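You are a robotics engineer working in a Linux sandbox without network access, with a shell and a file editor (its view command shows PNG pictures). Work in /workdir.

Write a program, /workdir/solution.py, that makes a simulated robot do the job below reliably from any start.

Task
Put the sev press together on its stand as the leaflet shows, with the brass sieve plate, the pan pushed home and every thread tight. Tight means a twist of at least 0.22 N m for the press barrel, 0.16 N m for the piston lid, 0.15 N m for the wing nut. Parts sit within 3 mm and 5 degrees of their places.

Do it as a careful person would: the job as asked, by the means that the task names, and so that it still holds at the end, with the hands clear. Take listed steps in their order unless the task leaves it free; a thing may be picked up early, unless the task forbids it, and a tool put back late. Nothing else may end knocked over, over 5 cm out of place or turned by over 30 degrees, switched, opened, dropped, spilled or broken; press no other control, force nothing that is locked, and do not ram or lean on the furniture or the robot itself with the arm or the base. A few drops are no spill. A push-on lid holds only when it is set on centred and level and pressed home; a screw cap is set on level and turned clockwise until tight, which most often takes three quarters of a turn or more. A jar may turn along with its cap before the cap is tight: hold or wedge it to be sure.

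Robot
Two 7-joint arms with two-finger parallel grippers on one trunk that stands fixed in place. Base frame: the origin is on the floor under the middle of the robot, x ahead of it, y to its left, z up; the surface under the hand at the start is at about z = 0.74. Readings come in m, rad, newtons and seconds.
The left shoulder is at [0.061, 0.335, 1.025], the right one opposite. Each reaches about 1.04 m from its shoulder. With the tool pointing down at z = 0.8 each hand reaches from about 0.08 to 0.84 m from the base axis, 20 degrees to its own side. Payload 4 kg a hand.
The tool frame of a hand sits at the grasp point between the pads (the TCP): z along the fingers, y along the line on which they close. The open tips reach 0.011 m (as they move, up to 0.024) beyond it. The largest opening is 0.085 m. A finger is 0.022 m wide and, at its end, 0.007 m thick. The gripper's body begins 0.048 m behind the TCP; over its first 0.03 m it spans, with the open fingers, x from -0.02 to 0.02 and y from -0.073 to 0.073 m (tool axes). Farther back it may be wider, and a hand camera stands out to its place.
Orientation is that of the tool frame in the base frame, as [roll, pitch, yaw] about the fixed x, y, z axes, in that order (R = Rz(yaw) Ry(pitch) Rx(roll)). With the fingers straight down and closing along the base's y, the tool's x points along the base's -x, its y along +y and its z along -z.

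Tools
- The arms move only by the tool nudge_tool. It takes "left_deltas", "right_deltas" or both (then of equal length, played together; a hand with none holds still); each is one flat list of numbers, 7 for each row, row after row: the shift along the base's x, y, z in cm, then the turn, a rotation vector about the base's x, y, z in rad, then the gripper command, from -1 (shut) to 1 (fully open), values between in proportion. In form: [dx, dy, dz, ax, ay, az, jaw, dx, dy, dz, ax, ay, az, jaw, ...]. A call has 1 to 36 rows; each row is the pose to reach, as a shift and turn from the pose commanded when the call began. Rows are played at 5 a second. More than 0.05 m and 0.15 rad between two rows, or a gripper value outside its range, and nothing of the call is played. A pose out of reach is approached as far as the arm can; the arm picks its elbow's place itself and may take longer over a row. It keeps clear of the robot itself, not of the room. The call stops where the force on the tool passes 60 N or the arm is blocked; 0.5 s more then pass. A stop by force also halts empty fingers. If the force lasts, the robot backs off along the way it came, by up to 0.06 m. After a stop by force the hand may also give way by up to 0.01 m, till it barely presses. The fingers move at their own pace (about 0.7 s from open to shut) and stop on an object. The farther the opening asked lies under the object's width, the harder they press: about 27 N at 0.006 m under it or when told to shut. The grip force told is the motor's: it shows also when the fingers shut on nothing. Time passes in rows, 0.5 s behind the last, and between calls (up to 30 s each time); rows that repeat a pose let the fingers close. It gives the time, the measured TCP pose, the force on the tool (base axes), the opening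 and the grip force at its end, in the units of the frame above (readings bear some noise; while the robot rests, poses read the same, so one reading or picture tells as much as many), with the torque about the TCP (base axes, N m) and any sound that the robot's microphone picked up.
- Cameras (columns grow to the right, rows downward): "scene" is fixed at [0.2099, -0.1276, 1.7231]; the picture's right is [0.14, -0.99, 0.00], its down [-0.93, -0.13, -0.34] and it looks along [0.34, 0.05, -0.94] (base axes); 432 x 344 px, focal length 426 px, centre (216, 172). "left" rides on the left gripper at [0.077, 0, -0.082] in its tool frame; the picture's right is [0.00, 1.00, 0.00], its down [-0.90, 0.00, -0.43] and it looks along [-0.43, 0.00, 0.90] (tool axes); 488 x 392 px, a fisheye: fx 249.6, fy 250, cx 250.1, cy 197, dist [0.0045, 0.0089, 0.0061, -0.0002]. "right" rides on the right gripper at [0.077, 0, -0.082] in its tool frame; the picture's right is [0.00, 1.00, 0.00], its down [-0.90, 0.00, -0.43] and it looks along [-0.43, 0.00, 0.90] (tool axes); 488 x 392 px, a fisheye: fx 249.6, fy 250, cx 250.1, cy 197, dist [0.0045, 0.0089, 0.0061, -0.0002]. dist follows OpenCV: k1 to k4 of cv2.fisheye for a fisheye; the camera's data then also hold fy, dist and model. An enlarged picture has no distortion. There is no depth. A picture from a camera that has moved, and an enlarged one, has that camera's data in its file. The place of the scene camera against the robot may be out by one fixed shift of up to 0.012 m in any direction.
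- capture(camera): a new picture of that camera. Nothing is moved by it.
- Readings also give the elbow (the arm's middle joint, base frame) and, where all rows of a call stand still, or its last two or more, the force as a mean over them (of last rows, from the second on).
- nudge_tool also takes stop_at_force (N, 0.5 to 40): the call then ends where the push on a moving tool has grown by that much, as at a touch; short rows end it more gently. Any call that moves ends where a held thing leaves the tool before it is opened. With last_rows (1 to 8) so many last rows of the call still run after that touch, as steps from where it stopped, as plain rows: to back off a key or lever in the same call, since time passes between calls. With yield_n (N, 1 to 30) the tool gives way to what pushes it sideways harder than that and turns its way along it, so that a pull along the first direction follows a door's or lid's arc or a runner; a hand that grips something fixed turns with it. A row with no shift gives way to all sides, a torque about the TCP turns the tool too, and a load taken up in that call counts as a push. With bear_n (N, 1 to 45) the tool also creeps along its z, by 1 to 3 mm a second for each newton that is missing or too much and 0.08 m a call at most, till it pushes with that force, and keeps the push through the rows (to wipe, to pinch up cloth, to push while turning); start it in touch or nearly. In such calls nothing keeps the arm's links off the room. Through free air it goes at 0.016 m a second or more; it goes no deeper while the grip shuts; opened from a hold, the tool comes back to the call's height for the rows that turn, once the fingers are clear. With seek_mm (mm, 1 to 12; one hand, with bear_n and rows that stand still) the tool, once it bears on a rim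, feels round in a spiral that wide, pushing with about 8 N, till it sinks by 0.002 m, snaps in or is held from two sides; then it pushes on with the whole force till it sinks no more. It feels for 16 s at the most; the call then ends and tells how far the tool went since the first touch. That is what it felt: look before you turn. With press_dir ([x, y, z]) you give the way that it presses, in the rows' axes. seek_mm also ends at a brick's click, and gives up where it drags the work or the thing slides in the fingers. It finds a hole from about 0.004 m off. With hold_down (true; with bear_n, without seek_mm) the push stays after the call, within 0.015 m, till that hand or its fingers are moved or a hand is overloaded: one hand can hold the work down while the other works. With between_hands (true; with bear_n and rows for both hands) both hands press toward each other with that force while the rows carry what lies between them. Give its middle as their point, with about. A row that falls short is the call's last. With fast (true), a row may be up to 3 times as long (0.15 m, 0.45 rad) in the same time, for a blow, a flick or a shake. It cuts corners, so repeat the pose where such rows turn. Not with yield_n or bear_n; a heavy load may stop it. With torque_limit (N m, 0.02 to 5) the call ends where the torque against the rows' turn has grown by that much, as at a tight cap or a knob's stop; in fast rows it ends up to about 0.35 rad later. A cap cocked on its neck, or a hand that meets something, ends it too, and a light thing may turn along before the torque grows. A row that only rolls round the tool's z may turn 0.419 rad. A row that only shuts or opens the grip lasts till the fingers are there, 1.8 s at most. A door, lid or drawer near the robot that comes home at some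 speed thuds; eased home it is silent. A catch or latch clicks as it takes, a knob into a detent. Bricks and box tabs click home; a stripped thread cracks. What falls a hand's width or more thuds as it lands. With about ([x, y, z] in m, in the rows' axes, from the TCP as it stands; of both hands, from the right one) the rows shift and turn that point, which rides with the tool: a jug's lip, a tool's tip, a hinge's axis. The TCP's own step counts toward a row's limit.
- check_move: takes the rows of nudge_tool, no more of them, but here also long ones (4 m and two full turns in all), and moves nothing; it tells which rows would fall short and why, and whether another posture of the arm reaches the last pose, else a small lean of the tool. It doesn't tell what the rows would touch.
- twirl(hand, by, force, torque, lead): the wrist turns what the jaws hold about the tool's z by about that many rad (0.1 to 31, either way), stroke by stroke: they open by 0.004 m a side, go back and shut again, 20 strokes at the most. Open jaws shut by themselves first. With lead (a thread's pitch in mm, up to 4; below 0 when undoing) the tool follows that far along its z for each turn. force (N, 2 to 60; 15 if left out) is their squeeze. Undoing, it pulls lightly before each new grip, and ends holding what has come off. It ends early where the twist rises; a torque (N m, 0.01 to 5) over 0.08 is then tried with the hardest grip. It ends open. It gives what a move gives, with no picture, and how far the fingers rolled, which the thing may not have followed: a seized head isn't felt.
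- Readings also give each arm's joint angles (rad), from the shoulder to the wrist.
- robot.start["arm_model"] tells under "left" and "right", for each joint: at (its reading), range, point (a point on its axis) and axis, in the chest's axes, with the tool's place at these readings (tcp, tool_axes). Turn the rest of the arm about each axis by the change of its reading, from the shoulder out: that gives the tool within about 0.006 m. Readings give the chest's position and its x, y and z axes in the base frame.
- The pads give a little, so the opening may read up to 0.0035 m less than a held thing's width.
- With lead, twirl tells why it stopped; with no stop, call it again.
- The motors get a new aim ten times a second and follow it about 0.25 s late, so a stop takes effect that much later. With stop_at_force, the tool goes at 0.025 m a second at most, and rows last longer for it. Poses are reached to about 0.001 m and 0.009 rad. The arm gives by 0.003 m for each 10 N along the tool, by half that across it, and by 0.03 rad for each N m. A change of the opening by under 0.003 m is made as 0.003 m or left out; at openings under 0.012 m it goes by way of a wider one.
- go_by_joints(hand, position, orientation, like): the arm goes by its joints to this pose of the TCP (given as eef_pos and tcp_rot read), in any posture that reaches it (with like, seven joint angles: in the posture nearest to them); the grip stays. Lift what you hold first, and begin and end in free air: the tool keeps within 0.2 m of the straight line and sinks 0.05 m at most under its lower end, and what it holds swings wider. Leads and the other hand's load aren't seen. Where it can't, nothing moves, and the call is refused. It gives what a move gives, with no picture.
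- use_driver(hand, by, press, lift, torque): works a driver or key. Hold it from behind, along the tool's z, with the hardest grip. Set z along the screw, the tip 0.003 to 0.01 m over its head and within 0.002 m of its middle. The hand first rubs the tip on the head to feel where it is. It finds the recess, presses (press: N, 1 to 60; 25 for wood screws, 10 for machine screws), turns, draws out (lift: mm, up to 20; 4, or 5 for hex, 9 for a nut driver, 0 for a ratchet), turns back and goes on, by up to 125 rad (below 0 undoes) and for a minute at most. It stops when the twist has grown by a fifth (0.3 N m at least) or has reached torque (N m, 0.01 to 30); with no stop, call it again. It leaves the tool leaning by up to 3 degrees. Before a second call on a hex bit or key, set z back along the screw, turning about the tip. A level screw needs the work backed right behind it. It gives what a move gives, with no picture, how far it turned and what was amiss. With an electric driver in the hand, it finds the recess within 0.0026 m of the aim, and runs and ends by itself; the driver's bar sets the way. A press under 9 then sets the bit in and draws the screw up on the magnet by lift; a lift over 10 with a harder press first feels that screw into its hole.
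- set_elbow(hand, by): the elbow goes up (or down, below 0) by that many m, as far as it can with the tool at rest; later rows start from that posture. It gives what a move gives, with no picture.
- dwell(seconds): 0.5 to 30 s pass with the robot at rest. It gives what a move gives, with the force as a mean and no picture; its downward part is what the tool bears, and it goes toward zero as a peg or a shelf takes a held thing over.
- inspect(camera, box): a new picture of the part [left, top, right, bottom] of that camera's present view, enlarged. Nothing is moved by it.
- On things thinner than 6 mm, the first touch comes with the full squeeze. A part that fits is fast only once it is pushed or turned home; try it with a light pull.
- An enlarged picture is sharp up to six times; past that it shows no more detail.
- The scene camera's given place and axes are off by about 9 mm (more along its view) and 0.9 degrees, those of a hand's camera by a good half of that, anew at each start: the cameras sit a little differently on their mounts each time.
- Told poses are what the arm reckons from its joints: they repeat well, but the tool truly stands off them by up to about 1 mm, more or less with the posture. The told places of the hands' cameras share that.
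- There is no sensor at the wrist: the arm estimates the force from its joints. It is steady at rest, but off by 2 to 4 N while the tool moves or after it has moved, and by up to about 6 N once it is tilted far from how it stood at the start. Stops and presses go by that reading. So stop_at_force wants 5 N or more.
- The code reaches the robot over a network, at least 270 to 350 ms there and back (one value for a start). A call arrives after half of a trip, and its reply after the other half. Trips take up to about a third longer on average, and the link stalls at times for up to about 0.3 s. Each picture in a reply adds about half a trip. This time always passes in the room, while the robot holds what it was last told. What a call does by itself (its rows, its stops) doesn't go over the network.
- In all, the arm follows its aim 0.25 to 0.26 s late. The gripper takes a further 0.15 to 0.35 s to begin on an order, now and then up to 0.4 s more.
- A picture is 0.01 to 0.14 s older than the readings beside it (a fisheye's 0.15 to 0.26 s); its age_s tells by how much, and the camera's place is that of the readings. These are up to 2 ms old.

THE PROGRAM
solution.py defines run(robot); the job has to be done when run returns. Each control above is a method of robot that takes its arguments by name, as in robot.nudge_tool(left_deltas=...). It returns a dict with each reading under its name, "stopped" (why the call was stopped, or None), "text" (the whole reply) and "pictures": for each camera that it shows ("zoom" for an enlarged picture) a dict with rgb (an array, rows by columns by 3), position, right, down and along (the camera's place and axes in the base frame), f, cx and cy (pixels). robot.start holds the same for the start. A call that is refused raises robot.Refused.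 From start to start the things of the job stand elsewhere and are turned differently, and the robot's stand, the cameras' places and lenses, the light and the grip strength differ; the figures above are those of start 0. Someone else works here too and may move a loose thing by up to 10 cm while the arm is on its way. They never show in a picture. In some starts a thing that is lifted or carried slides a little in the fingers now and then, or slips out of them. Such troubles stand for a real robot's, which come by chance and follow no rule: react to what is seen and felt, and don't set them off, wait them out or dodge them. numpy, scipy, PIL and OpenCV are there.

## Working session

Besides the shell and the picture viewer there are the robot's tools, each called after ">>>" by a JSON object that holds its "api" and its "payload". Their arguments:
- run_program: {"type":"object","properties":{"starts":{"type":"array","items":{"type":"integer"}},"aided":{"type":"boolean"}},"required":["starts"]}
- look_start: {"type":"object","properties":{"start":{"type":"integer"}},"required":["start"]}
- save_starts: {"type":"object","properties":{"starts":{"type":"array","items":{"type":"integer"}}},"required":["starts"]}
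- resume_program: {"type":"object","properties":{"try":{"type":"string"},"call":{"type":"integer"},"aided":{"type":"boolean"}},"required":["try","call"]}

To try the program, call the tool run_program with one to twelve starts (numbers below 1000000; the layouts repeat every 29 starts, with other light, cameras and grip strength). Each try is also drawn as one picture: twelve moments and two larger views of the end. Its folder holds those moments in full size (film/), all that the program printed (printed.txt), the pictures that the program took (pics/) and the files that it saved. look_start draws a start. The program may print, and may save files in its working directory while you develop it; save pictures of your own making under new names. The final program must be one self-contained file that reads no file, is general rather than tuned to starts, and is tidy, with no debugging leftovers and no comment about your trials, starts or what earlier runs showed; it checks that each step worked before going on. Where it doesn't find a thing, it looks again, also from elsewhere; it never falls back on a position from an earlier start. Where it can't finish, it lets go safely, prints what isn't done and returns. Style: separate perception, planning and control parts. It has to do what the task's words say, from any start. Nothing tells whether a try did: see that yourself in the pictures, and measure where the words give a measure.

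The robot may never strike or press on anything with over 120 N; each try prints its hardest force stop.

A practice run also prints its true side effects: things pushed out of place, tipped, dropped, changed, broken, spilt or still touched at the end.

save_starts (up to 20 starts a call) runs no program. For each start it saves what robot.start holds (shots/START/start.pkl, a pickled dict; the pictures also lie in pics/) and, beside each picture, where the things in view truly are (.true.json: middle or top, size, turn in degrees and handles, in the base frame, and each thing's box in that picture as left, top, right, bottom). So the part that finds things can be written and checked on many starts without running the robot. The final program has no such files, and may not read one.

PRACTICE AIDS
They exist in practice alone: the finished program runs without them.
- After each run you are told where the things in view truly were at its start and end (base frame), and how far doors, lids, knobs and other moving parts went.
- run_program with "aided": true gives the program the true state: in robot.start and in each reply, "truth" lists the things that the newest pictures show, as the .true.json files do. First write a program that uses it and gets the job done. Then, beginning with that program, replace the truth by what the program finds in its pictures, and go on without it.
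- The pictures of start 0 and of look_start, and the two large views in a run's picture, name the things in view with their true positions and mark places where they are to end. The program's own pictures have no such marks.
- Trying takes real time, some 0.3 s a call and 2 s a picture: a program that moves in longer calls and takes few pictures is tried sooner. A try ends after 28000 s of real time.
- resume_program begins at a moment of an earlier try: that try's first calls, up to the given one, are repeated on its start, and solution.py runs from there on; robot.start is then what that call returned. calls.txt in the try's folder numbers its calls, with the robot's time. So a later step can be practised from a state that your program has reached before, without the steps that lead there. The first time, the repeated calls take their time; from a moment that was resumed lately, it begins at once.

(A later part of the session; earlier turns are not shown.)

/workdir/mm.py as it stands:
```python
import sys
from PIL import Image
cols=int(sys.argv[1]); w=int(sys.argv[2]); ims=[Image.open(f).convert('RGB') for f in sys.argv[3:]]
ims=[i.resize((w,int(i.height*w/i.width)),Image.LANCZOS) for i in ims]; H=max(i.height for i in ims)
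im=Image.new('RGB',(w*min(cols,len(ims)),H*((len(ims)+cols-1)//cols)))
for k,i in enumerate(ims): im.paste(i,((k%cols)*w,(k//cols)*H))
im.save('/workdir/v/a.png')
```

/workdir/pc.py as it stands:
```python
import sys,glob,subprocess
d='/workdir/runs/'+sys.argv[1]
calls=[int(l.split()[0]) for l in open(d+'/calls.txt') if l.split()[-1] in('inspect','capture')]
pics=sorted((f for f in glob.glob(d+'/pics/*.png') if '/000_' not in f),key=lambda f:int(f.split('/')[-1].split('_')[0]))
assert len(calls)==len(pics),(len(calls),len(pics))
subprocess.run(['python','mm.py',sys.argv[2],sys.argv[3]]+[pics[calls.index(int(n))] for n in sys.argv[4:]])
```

>>> {"api": "run_program", "payload": {"starts": [139,140,141,142,143,144,145,146]}}

```text
start 139: the program ran to its end; ended at 1596 s after 526 calls; force stops 0; side effects: none; picture: runs/088_start139/film.png
truly, at the start (base frame, m): press stand middle [0.554, -0.017, 0.777], turned -96.0 degrees; catch pan middle [0.707, 0.273, 0.771], turned -116.0 degrees; lugged cup middle [0.596, 0.271, 0.762], turned -91.0 degrees; brass sieve plate middle [0.653, 0.171, 0.759], turned -91.0 degrees; crank middle [0.553, -0.353, 0.766], turned -135.0 degrees; press barrel middle [0.643, -0.097, 0.765], turned -30.0 degrees; piston lid middle [0.845, -0.2, 0.759], turned -114.0 degrees; wing nut middle [0.542, -0.178, 0.752], turned 9.0 degrees; cup and plate board middle [0.664, 0.231, 0.749], turned -91.0 degrees; steel slot plate middle [0.728, 0.17, 0.759], turned -91.0 degrees; barrel board middle [0.654, -0.239, 0.748], turned -91.0 degrees
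truly, at the end (base frame, m): press stand middle [0.554, -0.017, 0.777], turned -96.0 degrees; catch pan middle [0.571, -0.019, 0.769], turned -96.0 degrees; lugged cup middle [0.581, -0.019, 0.808], turned -97.0 degrees; crank middle [0.576, -0.049, 0.941], turned -100.0 degrees; press barrel middle [0.581, -0.019, 0.844], turned 81.0 degrees; piston lid middle [0.581, -0.019, 0.904], turned -99.0 degrees; wing nut middle [0.581, -0.019, 0.944], turned -7.0 degrees; barrel board middle [0.654, -0.239, 0.748], turned -91.0 degrees; cup and plate board middle [0.664, 0.231, 0.749], turned -91.0 degrees
Putting the lid aside.
The press is assembled.

start 140: the program ran to its end; ended at 1709 s after 598 calls; force stops 0; side effects: none; picture: runs/088_start140/film.png
truly, at the start (base frame, m): press stand middle [0.652, 0.081, 0.777], turned -97.0 degrees; catch pan middle [0.709, 0.375, 0.771], turned -90.0 degrees; lugged cup middle [0.57, 0.235, 0.762], turned -80.0 degrees; brass sieve plate middle [0.656, 0.26, 0.759], turned -90.0 degrees; crank middle [0.533, -0.215, 0.764], turned 137.0 degrees; press barrel middle [0.695, -0.107, 0.775], turned 78.0 degrees; piston lid middle [0.681, -0.221, 0.779], turned -31.0 degrees; wing nut middle [0.575, -0.16, 0.757], turned -31.0 degrees; barrel board middle [0.656, -0.14, 0.748], turned -86.0 degrees; cup and plate board middle [0.666, 0.32, 0.749], turned -90.0 degrees; steel slot plate middle [0.731, 0.26, 0.759], turned -90.0 degrees
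truly, at the end (base frame, m): press stand middle [0.636, 0.083, 0.777], turned -96.0 degrees; catch pan middle [0.654, 0.082, 0.769], turned -96.0 degrees; lugged cup middle [0.663, 0.08, 0.808], turned -97.0 degrees; crank middle [0.667, 0.11, 0.941], turned 83.0 degrees; press barrel middle [0.663, 0.08, 0.844], turned -114.0 degrees; piston lid middle [0.663, 0.08, 0.904], turned -96.0 degrees; wing nut middle [0.663, 0.08, 0.944], turned 30.0 degrees; cup and plate board middle [0.666, 0.32, 0.749], turned -90.0 degrees; steel slot plate middle [0.731, 0.26, 0.759], turned -90.0 degrees
Trouble: the right arm was stopped: stopped in row 6 (right hand): the held thing left the tool; the commanded pose is now the measured one.
The press is assembled.

start 141: the program ran to its end; ended at 3506 s after 1299 calls; force stops 0; side effects: none; picture: runs/088_start141/film.png
truly, at the start (base frame, m): press stand middle [0.682, -0.067, 0.777], turned -83.0 degrees; catch pan middle [0.781, 0.219, 0.771], turned -24.0 degrees; lugged cup middle [0.664, 0.2, 0.762], turned -73.0 degrees; brass sieve plate middle [0.71, 0.109, 0.759], turned -91.0 degrees; crank middle [0.641, -0.272, 0.777], turned -51.0 degrees; press barrel middle [0.803, -0.209, 0.775], turned 116.0 degrees; piston lid middle [0.737, -0.302, 0.779], turned -120.0 degrees; wing nut middle [0.643, -0.431, 0.747], turned -158.0 degrees; barrel board middle [0.706, -0.28, 0.748], turned -90.0 degrees; cup and plate board middle [0.722, 0.169, 0.749], turned -91.0 degrees; steel slot plate middle [0.785, 0.108, 0.759], turned -91.0 degrees
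truly, at the end (base frame, m): press stand middle [0.639, -0.069, 0.777], turned -83.0 degrees; catch pan middle [0.656, -0.067, 0.769], turned -83.0 degrees; lugged cup middle [0.666, -0.066, 0.808], turned -83.0 degrees; brass sieve plate middle [0.665, -0.066, 0.805], turned -120.0 degrees; crank middle [0.641, -0.272, 0.777], turned -51.0 degrees; press barrel middle [0.666, -0.066, 0.844], turned -111.0 degrees; piston lid middle [0.509, -0.123, 0.759], turned 66.0 degrees; wing nut middle [0.643, -0.431, 0.747], turned -158.0 degrees; barrel board middle [0.706, -0.28, 0.748], turned -90.0 degrees
d one.
Setting the press upright.
Setting the press upright.
Setting the press upright.
Trouble: the press leans.
Setting the press upright.
Setting the press upright.
Setting the press upright.
Trouble: the press leans.
Setting the press upright.
Setting the press upright.
Setting the press upright.
Trouble: the press leans.
Setting the press upright.
Setting the press upright.
Setting the press upright.
Trouble: the press leans.
Setting the press upright.
Setting the press upright.
Setting the press upright.
Trouble: the press leans.
Setting the press upright.
Setting the press upright.
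Setting the press upright.
Trouble: the press leans.
Setting the press upright.
Setting the press upright.
Setting the press upright.
Trouble: the press leans.
Setting the press upright.
Setting the press upright.
Setting the press upright.
Trouble: the press leans.
Setting the press upright.
Setting the press upright.
Setting the press upright.
Trouble: the press leans.
Setting the press upright.
Setting the press upright.
Setting the press upright.
Trouble: the press leans.
Setting the press upright.
Setting the press upright.
Setting the press upright.
Trouble: the press leans.
Setting the press upright.
Setting the press upright.
Setting the press upright.
Trouble: the press leans.
Setting the press upright.
Setting the press upright.
Setting the press upright.
Trouble: the press leans.
Setting the press upright.
Setting the press upright.
Setting the press upright.
Trouble: the press leans.
Setting the press upright.
Setting the press upright.
Setting the press upright.
Trouble: the press leans.
Setting the press upright.
Setting the press upright.
Setting the press upright.
Trouble: the press leans.
Setting the press upright.
Setting the press upright.
Setting the press upright.
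Trouble: the press leans.
Setting the press upright.
Setting the press upright.
Setting the press upright.
Trouble: the press leans.
Setting the press upright.
Setting the press upright.
Setting the press upright.
Trouble: the press leans.
Setting the press upright.
Setting the press upright.
Setting the press upright.
Trouble: the press leans.
Setting the press upright.
Setting the press upright.
Setting the press upright.
Trouble: the press leans.
Setting the press upright.
Setting the press upright.
Setting the press upright.
Trouble: the press leans.
Setting the press upright.
Setting the press upright.
Setting the press upright.
Trouble: the press leans.
Not done: lid, crank, wing nut.

start 142: the program ran to its end; ended at 1912 s after 733 calls; force stops 0; side effects: none; picture: runs/088_start142/film.png
truly, at the start (base frame, m): press stand middle [0.658, 0.005, 0.777], turned 171.0 degrees; catch pan middle [0.659, 0.275, 0.771], turned -90.0 degrees; lugged cup middle [0.515, 0.257, 0.762], turned -104.0 degrees; brass sieve plate middle [0.606, 0.16, 0.759], turned -90.0 degrees; crank middle [0.538, -0.255, 0.769], turned 173.0 degrees; press barrel middle [0.696, -0.167, 0.775], turned 129.0 degrees; piston lid middle [0.698, -0.336, 0.779], turned -3.0 degrees; wing nut middle [0.504, -0.305, 0.757], turned 127.0 degrees; cup and plate board middle [0.616, 0.22, 0.749], turned -90.0 degrees; barrel board middle [0.606, -0.228, 0.748], turned -99.0 degrees; steel slot plate middle [0.681, 0.16, 0.759], turned -90.0 degrees
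truly, at the end (base frame, m): press stand middle [0.643, 0.005, 0.777], turned 172.0 degrees; catch pan middle [0.64, -0.013, 0.769], turned 172.0 degrees; lugged cup middle [0.64, -0.023, 0.808], turned 173.0 degrees; brass sieve plate middle [0.639, -0.023, 0.805], turned -111.0 degrees; crank middle [0.538, -0.255, 0.769], turned 173.0 degrees; press barrel middle [0.64, -0.023, 0.844], turned -80.0 degrees; piston lid middle [0.703, -0.301, 0.779], turned 82.0 degrees; wing nut middle [0.505, -0.307, 0.757], turned 127.0 degrees; barrel board middle [0.606, -0.228, 0.748], turned -99.0 degrees; cup and plate board middle [0.616, 0.22, 0.749], turned -90.0 degrees
Trouble: the cup does not go onto its seat.
Trouble: the right arm was stopped: stopped in row 4 (right hand): the held thing left the tool; the commanded pose is now the measured one.
Trouble: the right arm fell short.
Trouble: the right arm fell short.
Trouble: the right arm fell short.
Trouble: the right arm fell short.
Trouble: the right arm fell short.
Trouble: the right arm fell short.
Trouble: the right arm fell short.
Trouble: the right arm fell short.
Trouble: the right arm fell short.
Trouble: the right arm fell short.
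Trouble: the right arm fell short.
Trouble: the right arm fell short.
Trouble: the right arm fell short.
Trouble: the right arm fell short.
Trouble: the right arm fell short.
Trouble: the right arm fell short.
Trouble: the right arm fell short.
Trouble: the right arm fell short.
Trouble: the right arm fell short.
Trouble: the right arm fell short.
Looking for the lid.
Trouble: the right arm fell short.
Trouble: the right arm fell short.
Trouble: the right arm fell short.
Trouble: the right arm fell short.
Setting the press upright.
Trouble: the right arm fell short.
Trouble: the right arm fell short.
Trouble: the right arm fell short.
Trouble: the right arm fell short.
Setting the press upright.
Trouble: no hand can get there.
Setting the press upright.
Trouble: no hand can get there.
Setting the press upright.
Trouble: no hand can get there.
Setting the press upright.
Trouble: no hand can get there.
Setting the press upright.
Trouble: no hand can get there.
Setting the press upright.
Trouble: no hand can get there.
Setting the press upright.
Trouble: no hand can get there.
Setting the press upright.
Trouble: no hand can get there.
Setting the press upright.
Trouble: no hand can get there.
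Setting the press upright.
Trouble: no hand can get there.
Setting the press upright.
Trouble: no hand can get there.
Setting the press upright.
Trouble: no hand can get there.
Setting the press upright.
Trouble: no hand can get there.
Setting the press upright.
Trouble: no hand can get there.
Setting the press upright.
Trouble: no hand can get there.
Setting the press upright.
Trouble: no hand can get there.
Not done: lid, crank, wing nut.

start 143: the program ran to its end; ended at 2249 s after 792 calls; force stops 0; side effects: none; picture: runs/088_start143/film.png
truly, at the start (base frame, m): press stand middle [0.626, 0.094, 0.777], turned 104.0 degrees; catch pan middle [0.663, 0.364, 0.771], turned -90.0 degrees; lugged cup middle [0.523, 0.335, 0.762], turned -93.0 degrees; brass sieve plate middle [0.609, 0.249, 0.759], turned -90.0 degrees; crank middle [0.468, -0.127, 0.759], turned 75.0 degrees; press barrel middle [0.667, -0.071, 0.775], turned -119.0 degrees; piston lid middle [0.703, -0.213, 0.769], turned 101.0 degrees; wing nut middle [0.557, -0.284, 0.747], turned 137.0 degrees; cup and plate board middle [0.62, 0.309, 0.749], turned -90.0 degrees; steel slot plate middle [0.684, 0.249, 0.759], turned -90.0 degrees; barrel board middle [0.606, -0.13, 0.748], turned -90.0 degrees
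truly, at the end (base frame, m): press stand middle [0.626, 0.094, 0.777], turned 104.0 degrees; catch pan middle [0.609, 0.089, 0.769], turned 104.0 degrees; lugged cup middle [0.599, 0.087, 0.808], turned 103.0 degrees; crank middle [0.608, 0.116, 0.941], turned 74.0 degrees; press barrel middle [0.6, 0.087, 0.844], turned -88.0 degrees; piston lid middle [0.6, 0.087, 0.904], turned 75.0 degrees; wing nut middle [0.6, 0.087, 0.944], turned 5.0 degrees; cup and plate board middle [0.62, 0.309, 0.749], turned -90.0 degrees; steel slot plate middle [0.684, 0.249, 0.759], turned -90.0 degrees; barrel board middle [0.606, -0.13, 0.748], turned -90.0 degrees
Trouble: the left arm was stopped: stopped in row 6 (left hand): the held thing left the tool; the commanded pose is now the measured one.
Trouble: the left arm was stopped: stopped in row 6 (left hand): the held thing left the tool; the commanded pose is now the measured one.
Trouble: the right arm was stopped: stopped in row 5 (right hand): the held thing left the tool; the commanded pose is now the measured one.
Looking for the lid.
Looking for the lid.
Trouble: the left arm was stopped: stopped in row 6 (left hand): the held thing left the tool; the commanded pose is now the measured one.
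Looking for the wing nut.
Trouble: the left arm was stopped: stopped in row 5 (left hand): the held thing left the tool; the commanded pose is now the measured one.
Looking for the crank.
The press is assembled.

start 144: the program ran to its end; ended at 1678 s after 577 calls; force stops 0; side effects: none; picture: runs/088_start144/film.png
truly, at the start (base frame, m): press stand middle [0.651, 0.09, 0.777], turned -90.0 degrees; catch pan middle [0.718, 0.367, 0.771], turned -94.0 degrees; lugged cup middle [0.567, 0.23, 0.762], turned -96.0 degrees; brass sieve plate middle [0.658, 0.255, 0.759], turned -94.0 degrees; crank middle [0.652, -0.094, 0.769], turned 4.0 degrees; press barrel middle [0.658, -0.034, 0.775], turned -157.0 degrees; piston lid middle [0.656, -0.258, 0.77], turned -139.0 degrees; wing nut middle [0.592, -0.169, 0.757], turned -91.0 degrees; barrel board middle [0.656, -0.13, 0.748], turned -90.0 degrees
truly, at the end (base frame, m): press stand middle [0.639, 0.091, 0.777], turned -91.0 degrees; catch pan middle [0.657, 0.091, 0.769], turned -91.0 degrees; lugged cup middle [0.667, 0.09, 0.808], turned -92.0 degrees; crank middle [0.673, 0.061, 0.941], turned -78.0 degrees; press barrel middle [0.667, 0.09, 0.844], turned -68.0 degrees; piston lid middle [0.667, 0.09, 0.904], turned -166.0 degrees; wing nut middle [0.667, 0.09, 0.944], turned -161.0 degrees; cup and plate board middle [0.671, 0.314, 0.749], turned -94.0 degrees
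Putting the wing nut aside.
The press is assembled.

start 145: the program ran to its end; ended at 1735 s after 589 calls; force stops 0; side effects: none; picture: runs/088_start145/film.png
truly, at the start (base frame, m): press stand middle [0.583, -0.035, 0.777], turned -85.0 degrees; catch pan middle [0.666, 0.234, 0.771], turned -95.0 degrees; lugged cup middle [0.514, 0.175, 0.762], turned -169.0 degrees; brass sieve plate middle [0.603, 0.124, 0.759], turned -95.0 degrees; crank middle [0.507, -0.415, 0.759], turned -22.0 degrees; press barrel middle [0.593, -0.174, 0.775], turned 136.0 degrees; piston lid middle [0.672, -0.327, 0.779], turned -161.0 degrees; wing nut middle [0.605, -0.317, 0.757], turned -98.0 degrees; barrel board middle [0.602, -0.274, 0.748], turned -87.0 degrees; cup and plate board middle [0.619, 0.183, 0.749], turned -95.0 degrees; steel slot plate middle [0.678, 0.118, 0.759], turned -95.0 degrees
truly, at the end (base frame, m): press stand middle [0.583, -0.035, 0.777], turned -85.0 degrees; catch pan middle [0.6, -0.033, 0.769], turned -85.0 degrees; lugged cup middle [0.61, -0.032, 0.808], turned -85.0 degrees; crank middle [0.622, -0.06, 0.941], turned -67.0 degrees; press barrel middle [0.61, -0.032, 0.844], turned -75.0 degrees; piston lid middle [0.61, -0.032, 0.904], turned -156.0 degrees; wing nut middle [0.61, -0.032, 0.944], turned 37.0 degrees; barrel board middle [0.602, -0.274, 0.748], turned -87.0 degrees; cup and plate board middle [0.619, 0.183, 0.749], turned -95.0 degrees
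The press is assembled.

start 146: the program ran to its end; ended at 3912 s after 1623 calls; force stops 0; side effects: none; picture: runs/088_start146/film.png
truly, at the start (base frame, m): press stand middle [0.652, -0.059, 0.777], turned 17.0 degrees; catch pan middle [0.659, 0.225, 0.771], turned -90.0 degrees; lugged cup middle [0.536, 0.232, 0.762], turned -46.0 degrees; brass sieve plate middle [0.606, 0.11, 0.759], turned -90.0 degrees; crank middle [0.541, -0.258, 0.776], turned 42.0 degrees; press barrel middle [0.705, -0.235, 0.775], turned -179.0 degrees; piston lid middle [0.703, -0.357, 0.779], turned -32.0 degrees; wing nut middle [0.559, -0.402, 0.747], turned 93.0 degrees; cup and plate board middle [0.616, 0.17, 0.749], turned -90.0 degrees; steel slot plate middle [0.681, 0.11, 0.759], turned -90.0 degrees; barrel board middle [0.606, -0.28, 0.748], turned -90.0 degrees
truly, at the end (base frame, m): press stand middle [0.573, -0.053, 0.777], turned 20.0 degrees; catch pan middle [0.568, -0.036, 0.769], turned 20.0 degrees; lugged cup middle [0.564, -0.027, 0.808], turned 20.0 degrees; brass sieve plate middle [0.563, -0.027, 0.805], turned -101.0 degrees; crank middle [0.541, -0.258, 0.776], turned 42.0 degrees; press barrel middle [1.003, -0.236, 0.765], turned -176.0 degrees; piston lid middle [0.685, -0.388, 0.779], turned -120.0 degrees; wing nut middle [0.559, -0.402, 0.747], turned 93.0 degrees; barrel board middle [0.606, -0.28, 0.748], turned -90.0 degrees; cup and plate board middle [0.616, 0.17, 0.749], turned -90.0 degrees
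Trouble: the left arm was stopped: stopped in row 5 (left hand): the held thing left the tool; the commanded pose is now the measured one.
Trouble: the right arm was stopped: stopped in row 6 (right hand): the held thing left the tool; the commanded pose is now the measured one.
Looking for the barrel.
Trouble: there is no place to look from.
Looking for the barrel.
Trouble: the barrel was not found.
Looking for the barrel.
Trouble: the barrel was not found.
Looking for the barrel.
Trouble: the barrel was not found.
Looking for the barrel.
Trouble: the barrel was not found.
Looking for the barrel.
Trouble: the barrel was not found.
Looking for the barrel.
Trouble: the barrel was not found.
Looking for the barrel.
Trouble: the barrel was not found.
Looking for the barrel.
Trouble: the barrel was not found.
Looking for the barrel.
Trouble: the barrel was not found.
Looking for the barrel.
Trouble: the barrel was not found.
Looking for the barrel.
Trouble: the barrel was not found.
Looking for the barrel.
Trouble: the barrel was not found.
Looking for the barrel.
Trouble: there is no place to look from.
Looking for the barrel.
Trouble: the barrel was not found.
Looking for the barrel.
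Trouble: there is no place to look from.
Looking for the barrel.
Trouble: there is no place to look from.
Looking for the barrel.
Trouble: there is no place to look from.
Looking for the barrel.
Trouble: the barrel was not found.
Looking for the barrel.
Trouble: the barrel was not found.
Looking for the barrel.
Trouble: there is no place to look from.
Looking for the barrel.
Trouble: the barrel was not found.
Looking for the barrel.
Trouble: there is no place to look from.
Not done: barrel, lid, crank, wing nut.
```

```bash
cd /workdir; for s in 141 142 146; do echo == $s; uniq -c runs/088_start$s/printed.txt | cut -c1-170 | head -12; done
```

```text
== 141
      1 Trouble: the sieve plate has slipped out.
      1 Looking for the lid.
      1 Trouble: the right arm was stopped: stopped in row 3 (right hand): the held thing left the tool; the commanded pose is now the measured one.
      3 Setting the press upright.
      1 Trouble: the press leans.
      3 Setting the press upright.
      1 Trouble: the press leans.
      3 Setting the press upright.
      1 Trouble: the press leans.
      3 Setting the press upright.
      1 Trouble: the press leans.
      3 Setting the press upright.
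== 142
      1 Trouble: the cup does not go onto its seat.
      1 Trouble: the right arm was stopped: stopped in row 4 (right hand): the held thing left the tool; the commanded pose is now the measured one.
     20 Trouble: the right arm fell short.
      1 Looking for the lid.
      4 Trouble: the right arm fell short.
      1 Setting the press upright.
      4 Trouble: the right arm fell short.
      1 Setting the press upright.
      1 Trouble: no hand can get there.
      1 Setting the press upright.
      1 Trouble: no hand can get there.
      1 Setting the press upright.
== 146
      1 Trouble: the left arm was stopped: stopped in row 5 (left hand): the held thing left the tool; the commanded pose is now the measured one.
      1 Trouble: the right arm was stopped: stopped in row 6 (right hand): the held thing left the tool; the commanded pose is now the measured one.
      1 Looking for the barrel.
      1 Trouble: there is no place to look from.
      1 Looking for the barrel.
      1 Trouble: the barrel was not found.
      1 Looking for the barrel.
      1 Trouble: the barrel was not found.
      1 Looking for the barrel.
      1 Trouble: the barrel was not found.
      1 Looking for the barrel.
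      1 Trouble: the barrel was not found.
```

View /workdir/runs/088_start141/film.png

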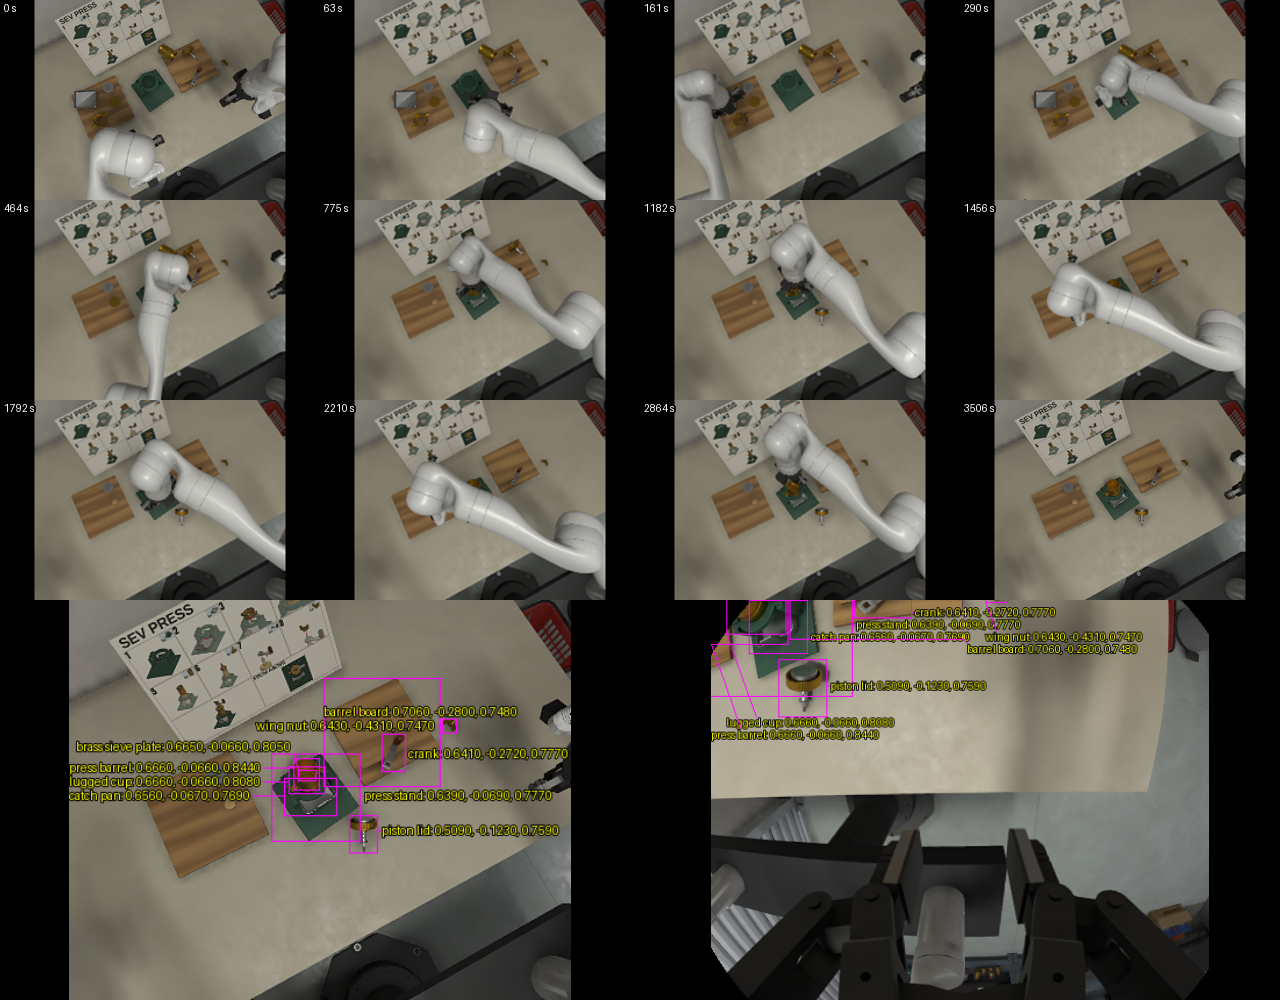

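View /workdir/runs/088_start142/film.png

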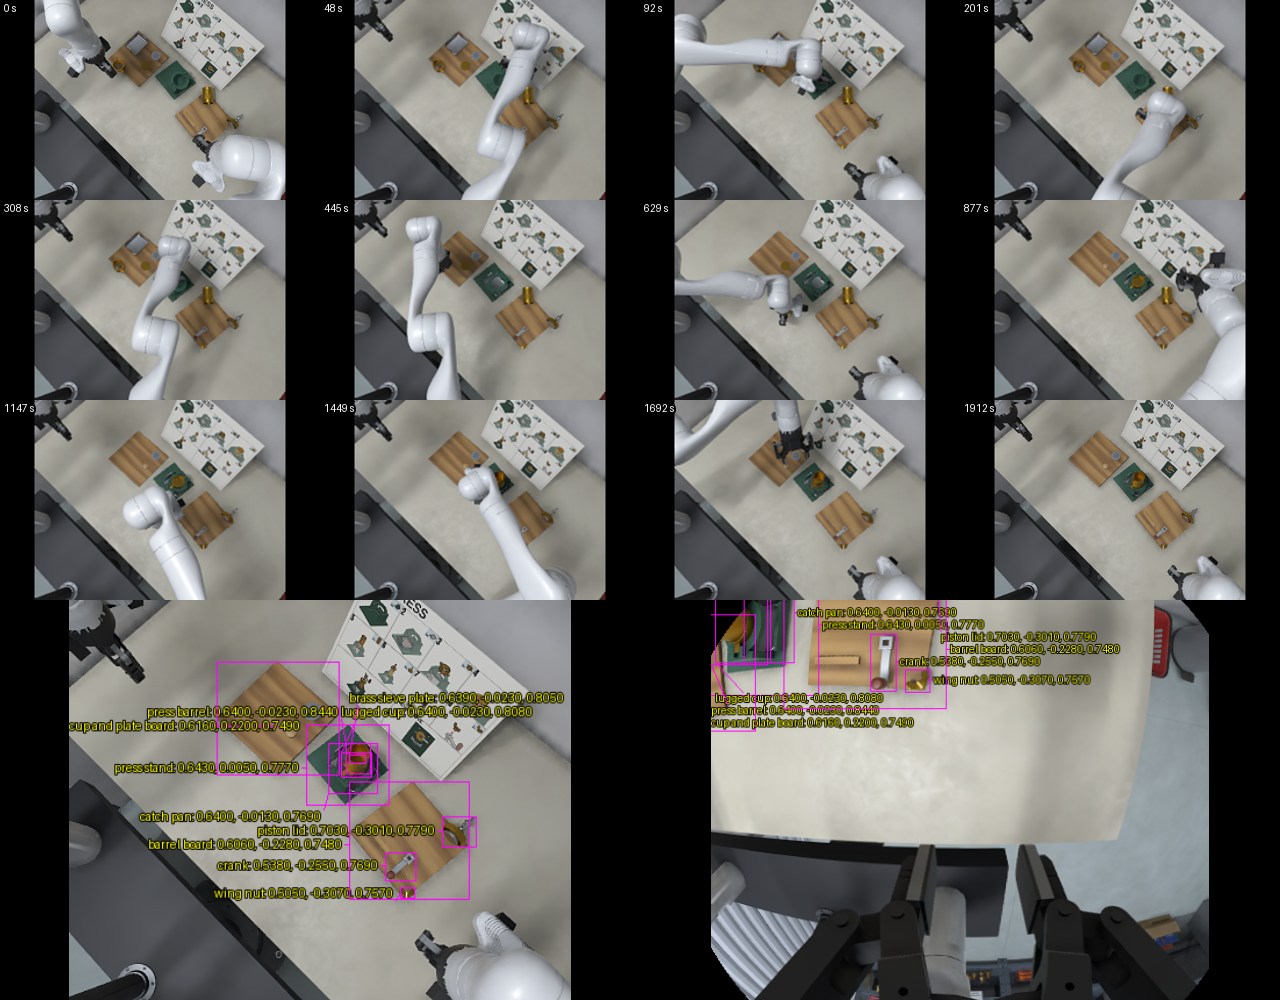

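View /workdir/runs/088_start146/film.png

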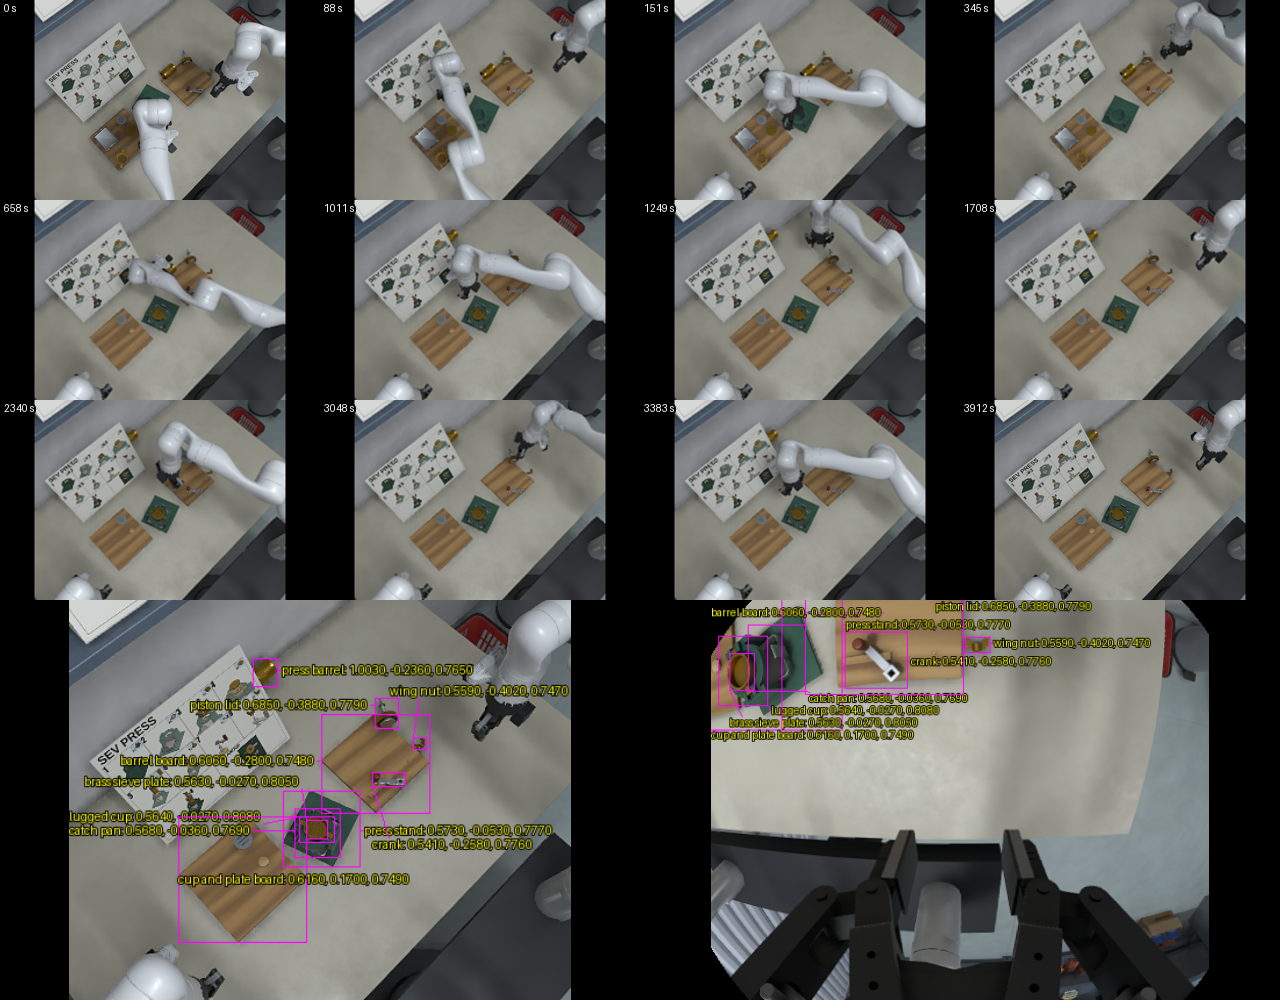

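```bash
cd /workdir; sed -n 1,110p src/c_reach.py; sed -n 300,400p runs/088_start141/calls.txt | awk '{printf "%s:%d:%s ",$1,$2,substr($4,1,3)}'
```

```text
# ======================================================================================
# Planning
# ======================================================================================

ROOM = (-0.75, 0.53)
FOREARM = Shape([Prism(circle(82, sides=10), (-75, 260), BLACK)], 20.0)
DETOURS = ((0, 0), (0.09, 0), (0.13, 0), (0.09, 0.05), (0.17, 0), (0.13, 0.06), (0.24, 0), (0.17, 0.1),
           (0.24, 0.05), (0.24, 0.12), (0.24, 0.2), (0.3, 0.12), (0.3, 0.25), (0.05, 0), (0.05, 0.05))


class Kinematics:
    """An arm's posture for a tool pose, with the elbow at the top of its circle."""

    def __init__(self, model, chest):
        points = np.array(model["point"])
        self.shoulder = np.array([*points[0, :2], points[1, 2]]) + chest
        self.upper = np.linalg.norm(points[3] - points[1])
        self.fore = np.linalg.norm(points[5] - points[3])
        self.hand = np.linalg.norm(model["tcp"] - points[5])
        self.outward = np.sign(self.shoulder[1])
        self.barred = []

    def wrist(self, poses):
        return poses[..., :3, 3] - self.hand * poses[..., :3, 2]

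    def posture(self, poses):
        """The elbow's place, the wrist's distance, and the forearm twist, wrist bend and roll."""
        poses = np.asarray(poses)
        tool_x, tool_z = poses[..., :3, 0], poses[..., :3, 2]
        wrist = self.wrist(poses)
        span = np.linalg.norm(wrist - self.shoulder, axis=-1, keepdims=True)
        along = (wrist - self.shoulder) / span
        hinge = unit(np.cross(Z, along))
        foot = (self.upper ** 2 - self.fore ** 2 + span ** 2) / (2 * span)
        rise = np.sqrt(np.maximum(self.upper ** 2 - foot ** 2, 0))
        elbow = self.shoulder + foot * along + rise * np.cross(along, hinge)
        forearm = unit(wrist - elbow)
        pitch_axis = unit(np.cross(forearm, tool_z))
        twist = np.arctan2(np.sum(np.cross(hinge, pitch_axis) * forearm, -1), np.sum(hinge * pitch_axis, -1))
        bend = np.arccos(np.clip(np.sum(forearm * tool_z, -1), -1, 1))
        roll = np.arctan2(-np.sum(pitch_axis * tool_x, -1), np.sum(np.cross(tool_z, pitch_axis) * tool_x, -1))
        return elbow, span[..., 0], twist, bend, roll

    def forearm(self, pose):
        wrist = self.wrist(pose)
        return FOREARM, shift(*wrist) @ turn(swing(Z, self.posture(pose)[0] - wrist))

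    def limb(self, load, pose):
        """What the tool carries and the forearm, as bodies."""
        return carried(load, pose) + [self.forearm(pose)]

    def roll(self, poses):
        return self.posture(poses)[4]

    def slack(self, poses, any_roll=False):
        """How far the poses are inside the reach: in m, with 0.1 m for each rad of joint travel. The
        wrist keeps off the trunk, and off the places where the arm has fallen short."""
        _, span, twist, bend, roll = self.posture(poses)
        wrist = self.wrist(np.asarray(poses))
        angles = [2.3 - np.abs(twist), bend - 0.4, 1.92 - bend, 2.7 - np.abs(roll) * (not any_roll)]
        return np.min([self.upper + self.fore - 0.011 - span, span - 0.3, 0.1 * np.min(angles, axis=0),
                       wrist[..., 0] - 0.26 + np.maximum(self.outward * wrist[..., 1] - 0.1, 0),
                       *(np.linalg.norm(wrist - place, axis=-1) - 0.03 for place in self.barred)], axis=0)

    def joints(self, pose):
        elbow, span, twist, bend, roll = self.posture(pose)
        upper = elbow - self.shoulder
        ahead = unit((self.wrist(pose) - self.shoulder) * [1, 1, 0])
        crook = np.arccos((span ** 2 - self.upper ** 2 - self.fore ** 2) / (2 * self.upper * self.fore))
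        angles = [-self.outward * heading(ahead), np.arctan2(upper @ ahead, upper[2]), 0.0, crook,
                  self.outward * twist, bend, self.outward * roll]
        return [float(angle) for angle in angles]

    def blend(self, start, end):
        """Poses from start to end, rolling the way round that keeps the last joint off its stop."""
        tilt = swing(start[:3, 2], end[:3, 2])
        rest = inverse(turn(tilt) @ start) @ end
        spin = heading(rest[:3, 0])
        for _ in range(2):
            travel = np.linalg.norm(end[:3, 3] - start[:3, 3])
            count = int(max(travel / 0.03, np.hypot(spin, np.linalg.norm(tilt)) / 0.11)) + 1
            path = np.array([turn(tilt * t) @ start @ turn(Z * spin * t) for t in np.linspace(0, 1, count + 1)])
            path[:, :3, 3] = np.linspace(start[:3, 3], end[:3, 3], count + 1)
            rolls = self.roll(path)
            wraps = np.round((np.unwrap(rolls)[-1] - rolls[-1]) / (2 * np.pi))
            if not wraps:
                break
            spin -= 2 * np.pi * wraps
        return path[1:]


def straight(start, end, step=0.03):
    """Poses along the short way from start to end."""
    rotvec = rotvec_between(start, end)
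    travel = end[:3, 3] - start[:3, 3]
    count = int(max(np.linalg.norm(travel) / step, np.linalg.norm(rotvec) / 0.11)) + 1
    return np.array([shift(*(travel * t)) @ turn(rotvec * t, start[:3, 3]) @ start
                     for t in np.linspace(0, 1, count + 1)[1:]])


def clearance(moving, obstacles, limit=0.03, floor=TABLE):
    """The least distance of the moving bodies from the obstacles, the table and the room."""
    for shape, pose in moving:
        corners = apply(pose, shape.corners)
        limit = min(limit, corners[:, 2].min() - floor, ROOM[1] - corners[:, 1].max(),
                    corners[:, 1].min() - ROOM[0])
        for obstacle in obstacles:
            if limit > 0:
                limit = gap_between((shape, pose), obstacle, limit)
    return limit
300:881:nud 301:886:nud 302:887:nud 303:887:ins 304:891:nud 305:892:ins 306:897:nud 307:899:nud 308:901:nud 309:901:cap 310:902:nud 311:903:ins 312:908:nud 313:911:nud 314:913:nud 315:915:nud 316:916:ins 317:918:nud 318:920:nud 319:923:nud 320:923:ins 321:928:nud 322:930:nud 323:930:ins 324:932:nud 325:934:set 326:934:ins 327:939:nud 328:942:nud 329:942:ins 330:945:nud 331:949:nud 332:952:nud 333:955:nud 334:957:nud 335:963:nud 336:965:nud 337:967:nud 338:969:nud 339:969:ins 340:973:nud 341:977:nud 342:977:ins 343:982:nud 344:985:nud 345:989:nud 346:990:nud 347:996:nud 348:998:nud 349:1000:nud 350:1002:nud 351:1002:ins 352:1007:nud 353:1010:nud 354:1010:ins 355:1015:nud 356:1018:nud 357:1021:nud 358:1023:nud 359:1030:nud 360:1031:nud 361:1033:nud 362:1035:nud 363:1039:nud 364:1039:ins 365:1044:nud 366:1046:nud 367:1046:ins 368:1049:nud 369:1050:ins 370:1054:nud 371:1057:nud 372:1058:ins 373:1060:nud 374:1064:nud 375:1065:nud 376:1072:nud 377:1074:nud 378:1075:nud 379:1077:nud 380:1078:ins 381:1082:nud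 382:1086:nud 383:1086:ins 384:1091:nud 385:1094:nud 386:1097:nud 387:1099:nud 388:1106:nud 389:1107:nud 390:1109:nud 391:1111:nud 392:1111:ins 393:1116:nud 394:1117:set 395:1121:nud 396:1121:ins 397:1126:nud 398:1129:nud 399:1132:nud 400:1134:nud 
```

```bash
cd /workdir && python pc.py 088_start141 4 400 316 320 323 326 329 339 342 351; sed -n 1,50p runs/088_start141/calls.txt | awk '$4=="inspect"||$4=="capture"{printf "%s ",$1}'; echo;  sed -n 1,52p runs/088_start142/calls.txt | awk '$4=="inspect"||$4=="capture"{printf "%s ",$1}'
```

```text
4 6 9 11 13 15 17 20 22 24 26 28 33 35 37 39 41 43 45 47 50 
4 6 9 11 13 15 17 19 22 24 26 28 33 35 37 39 42 44 46 48 51 
```

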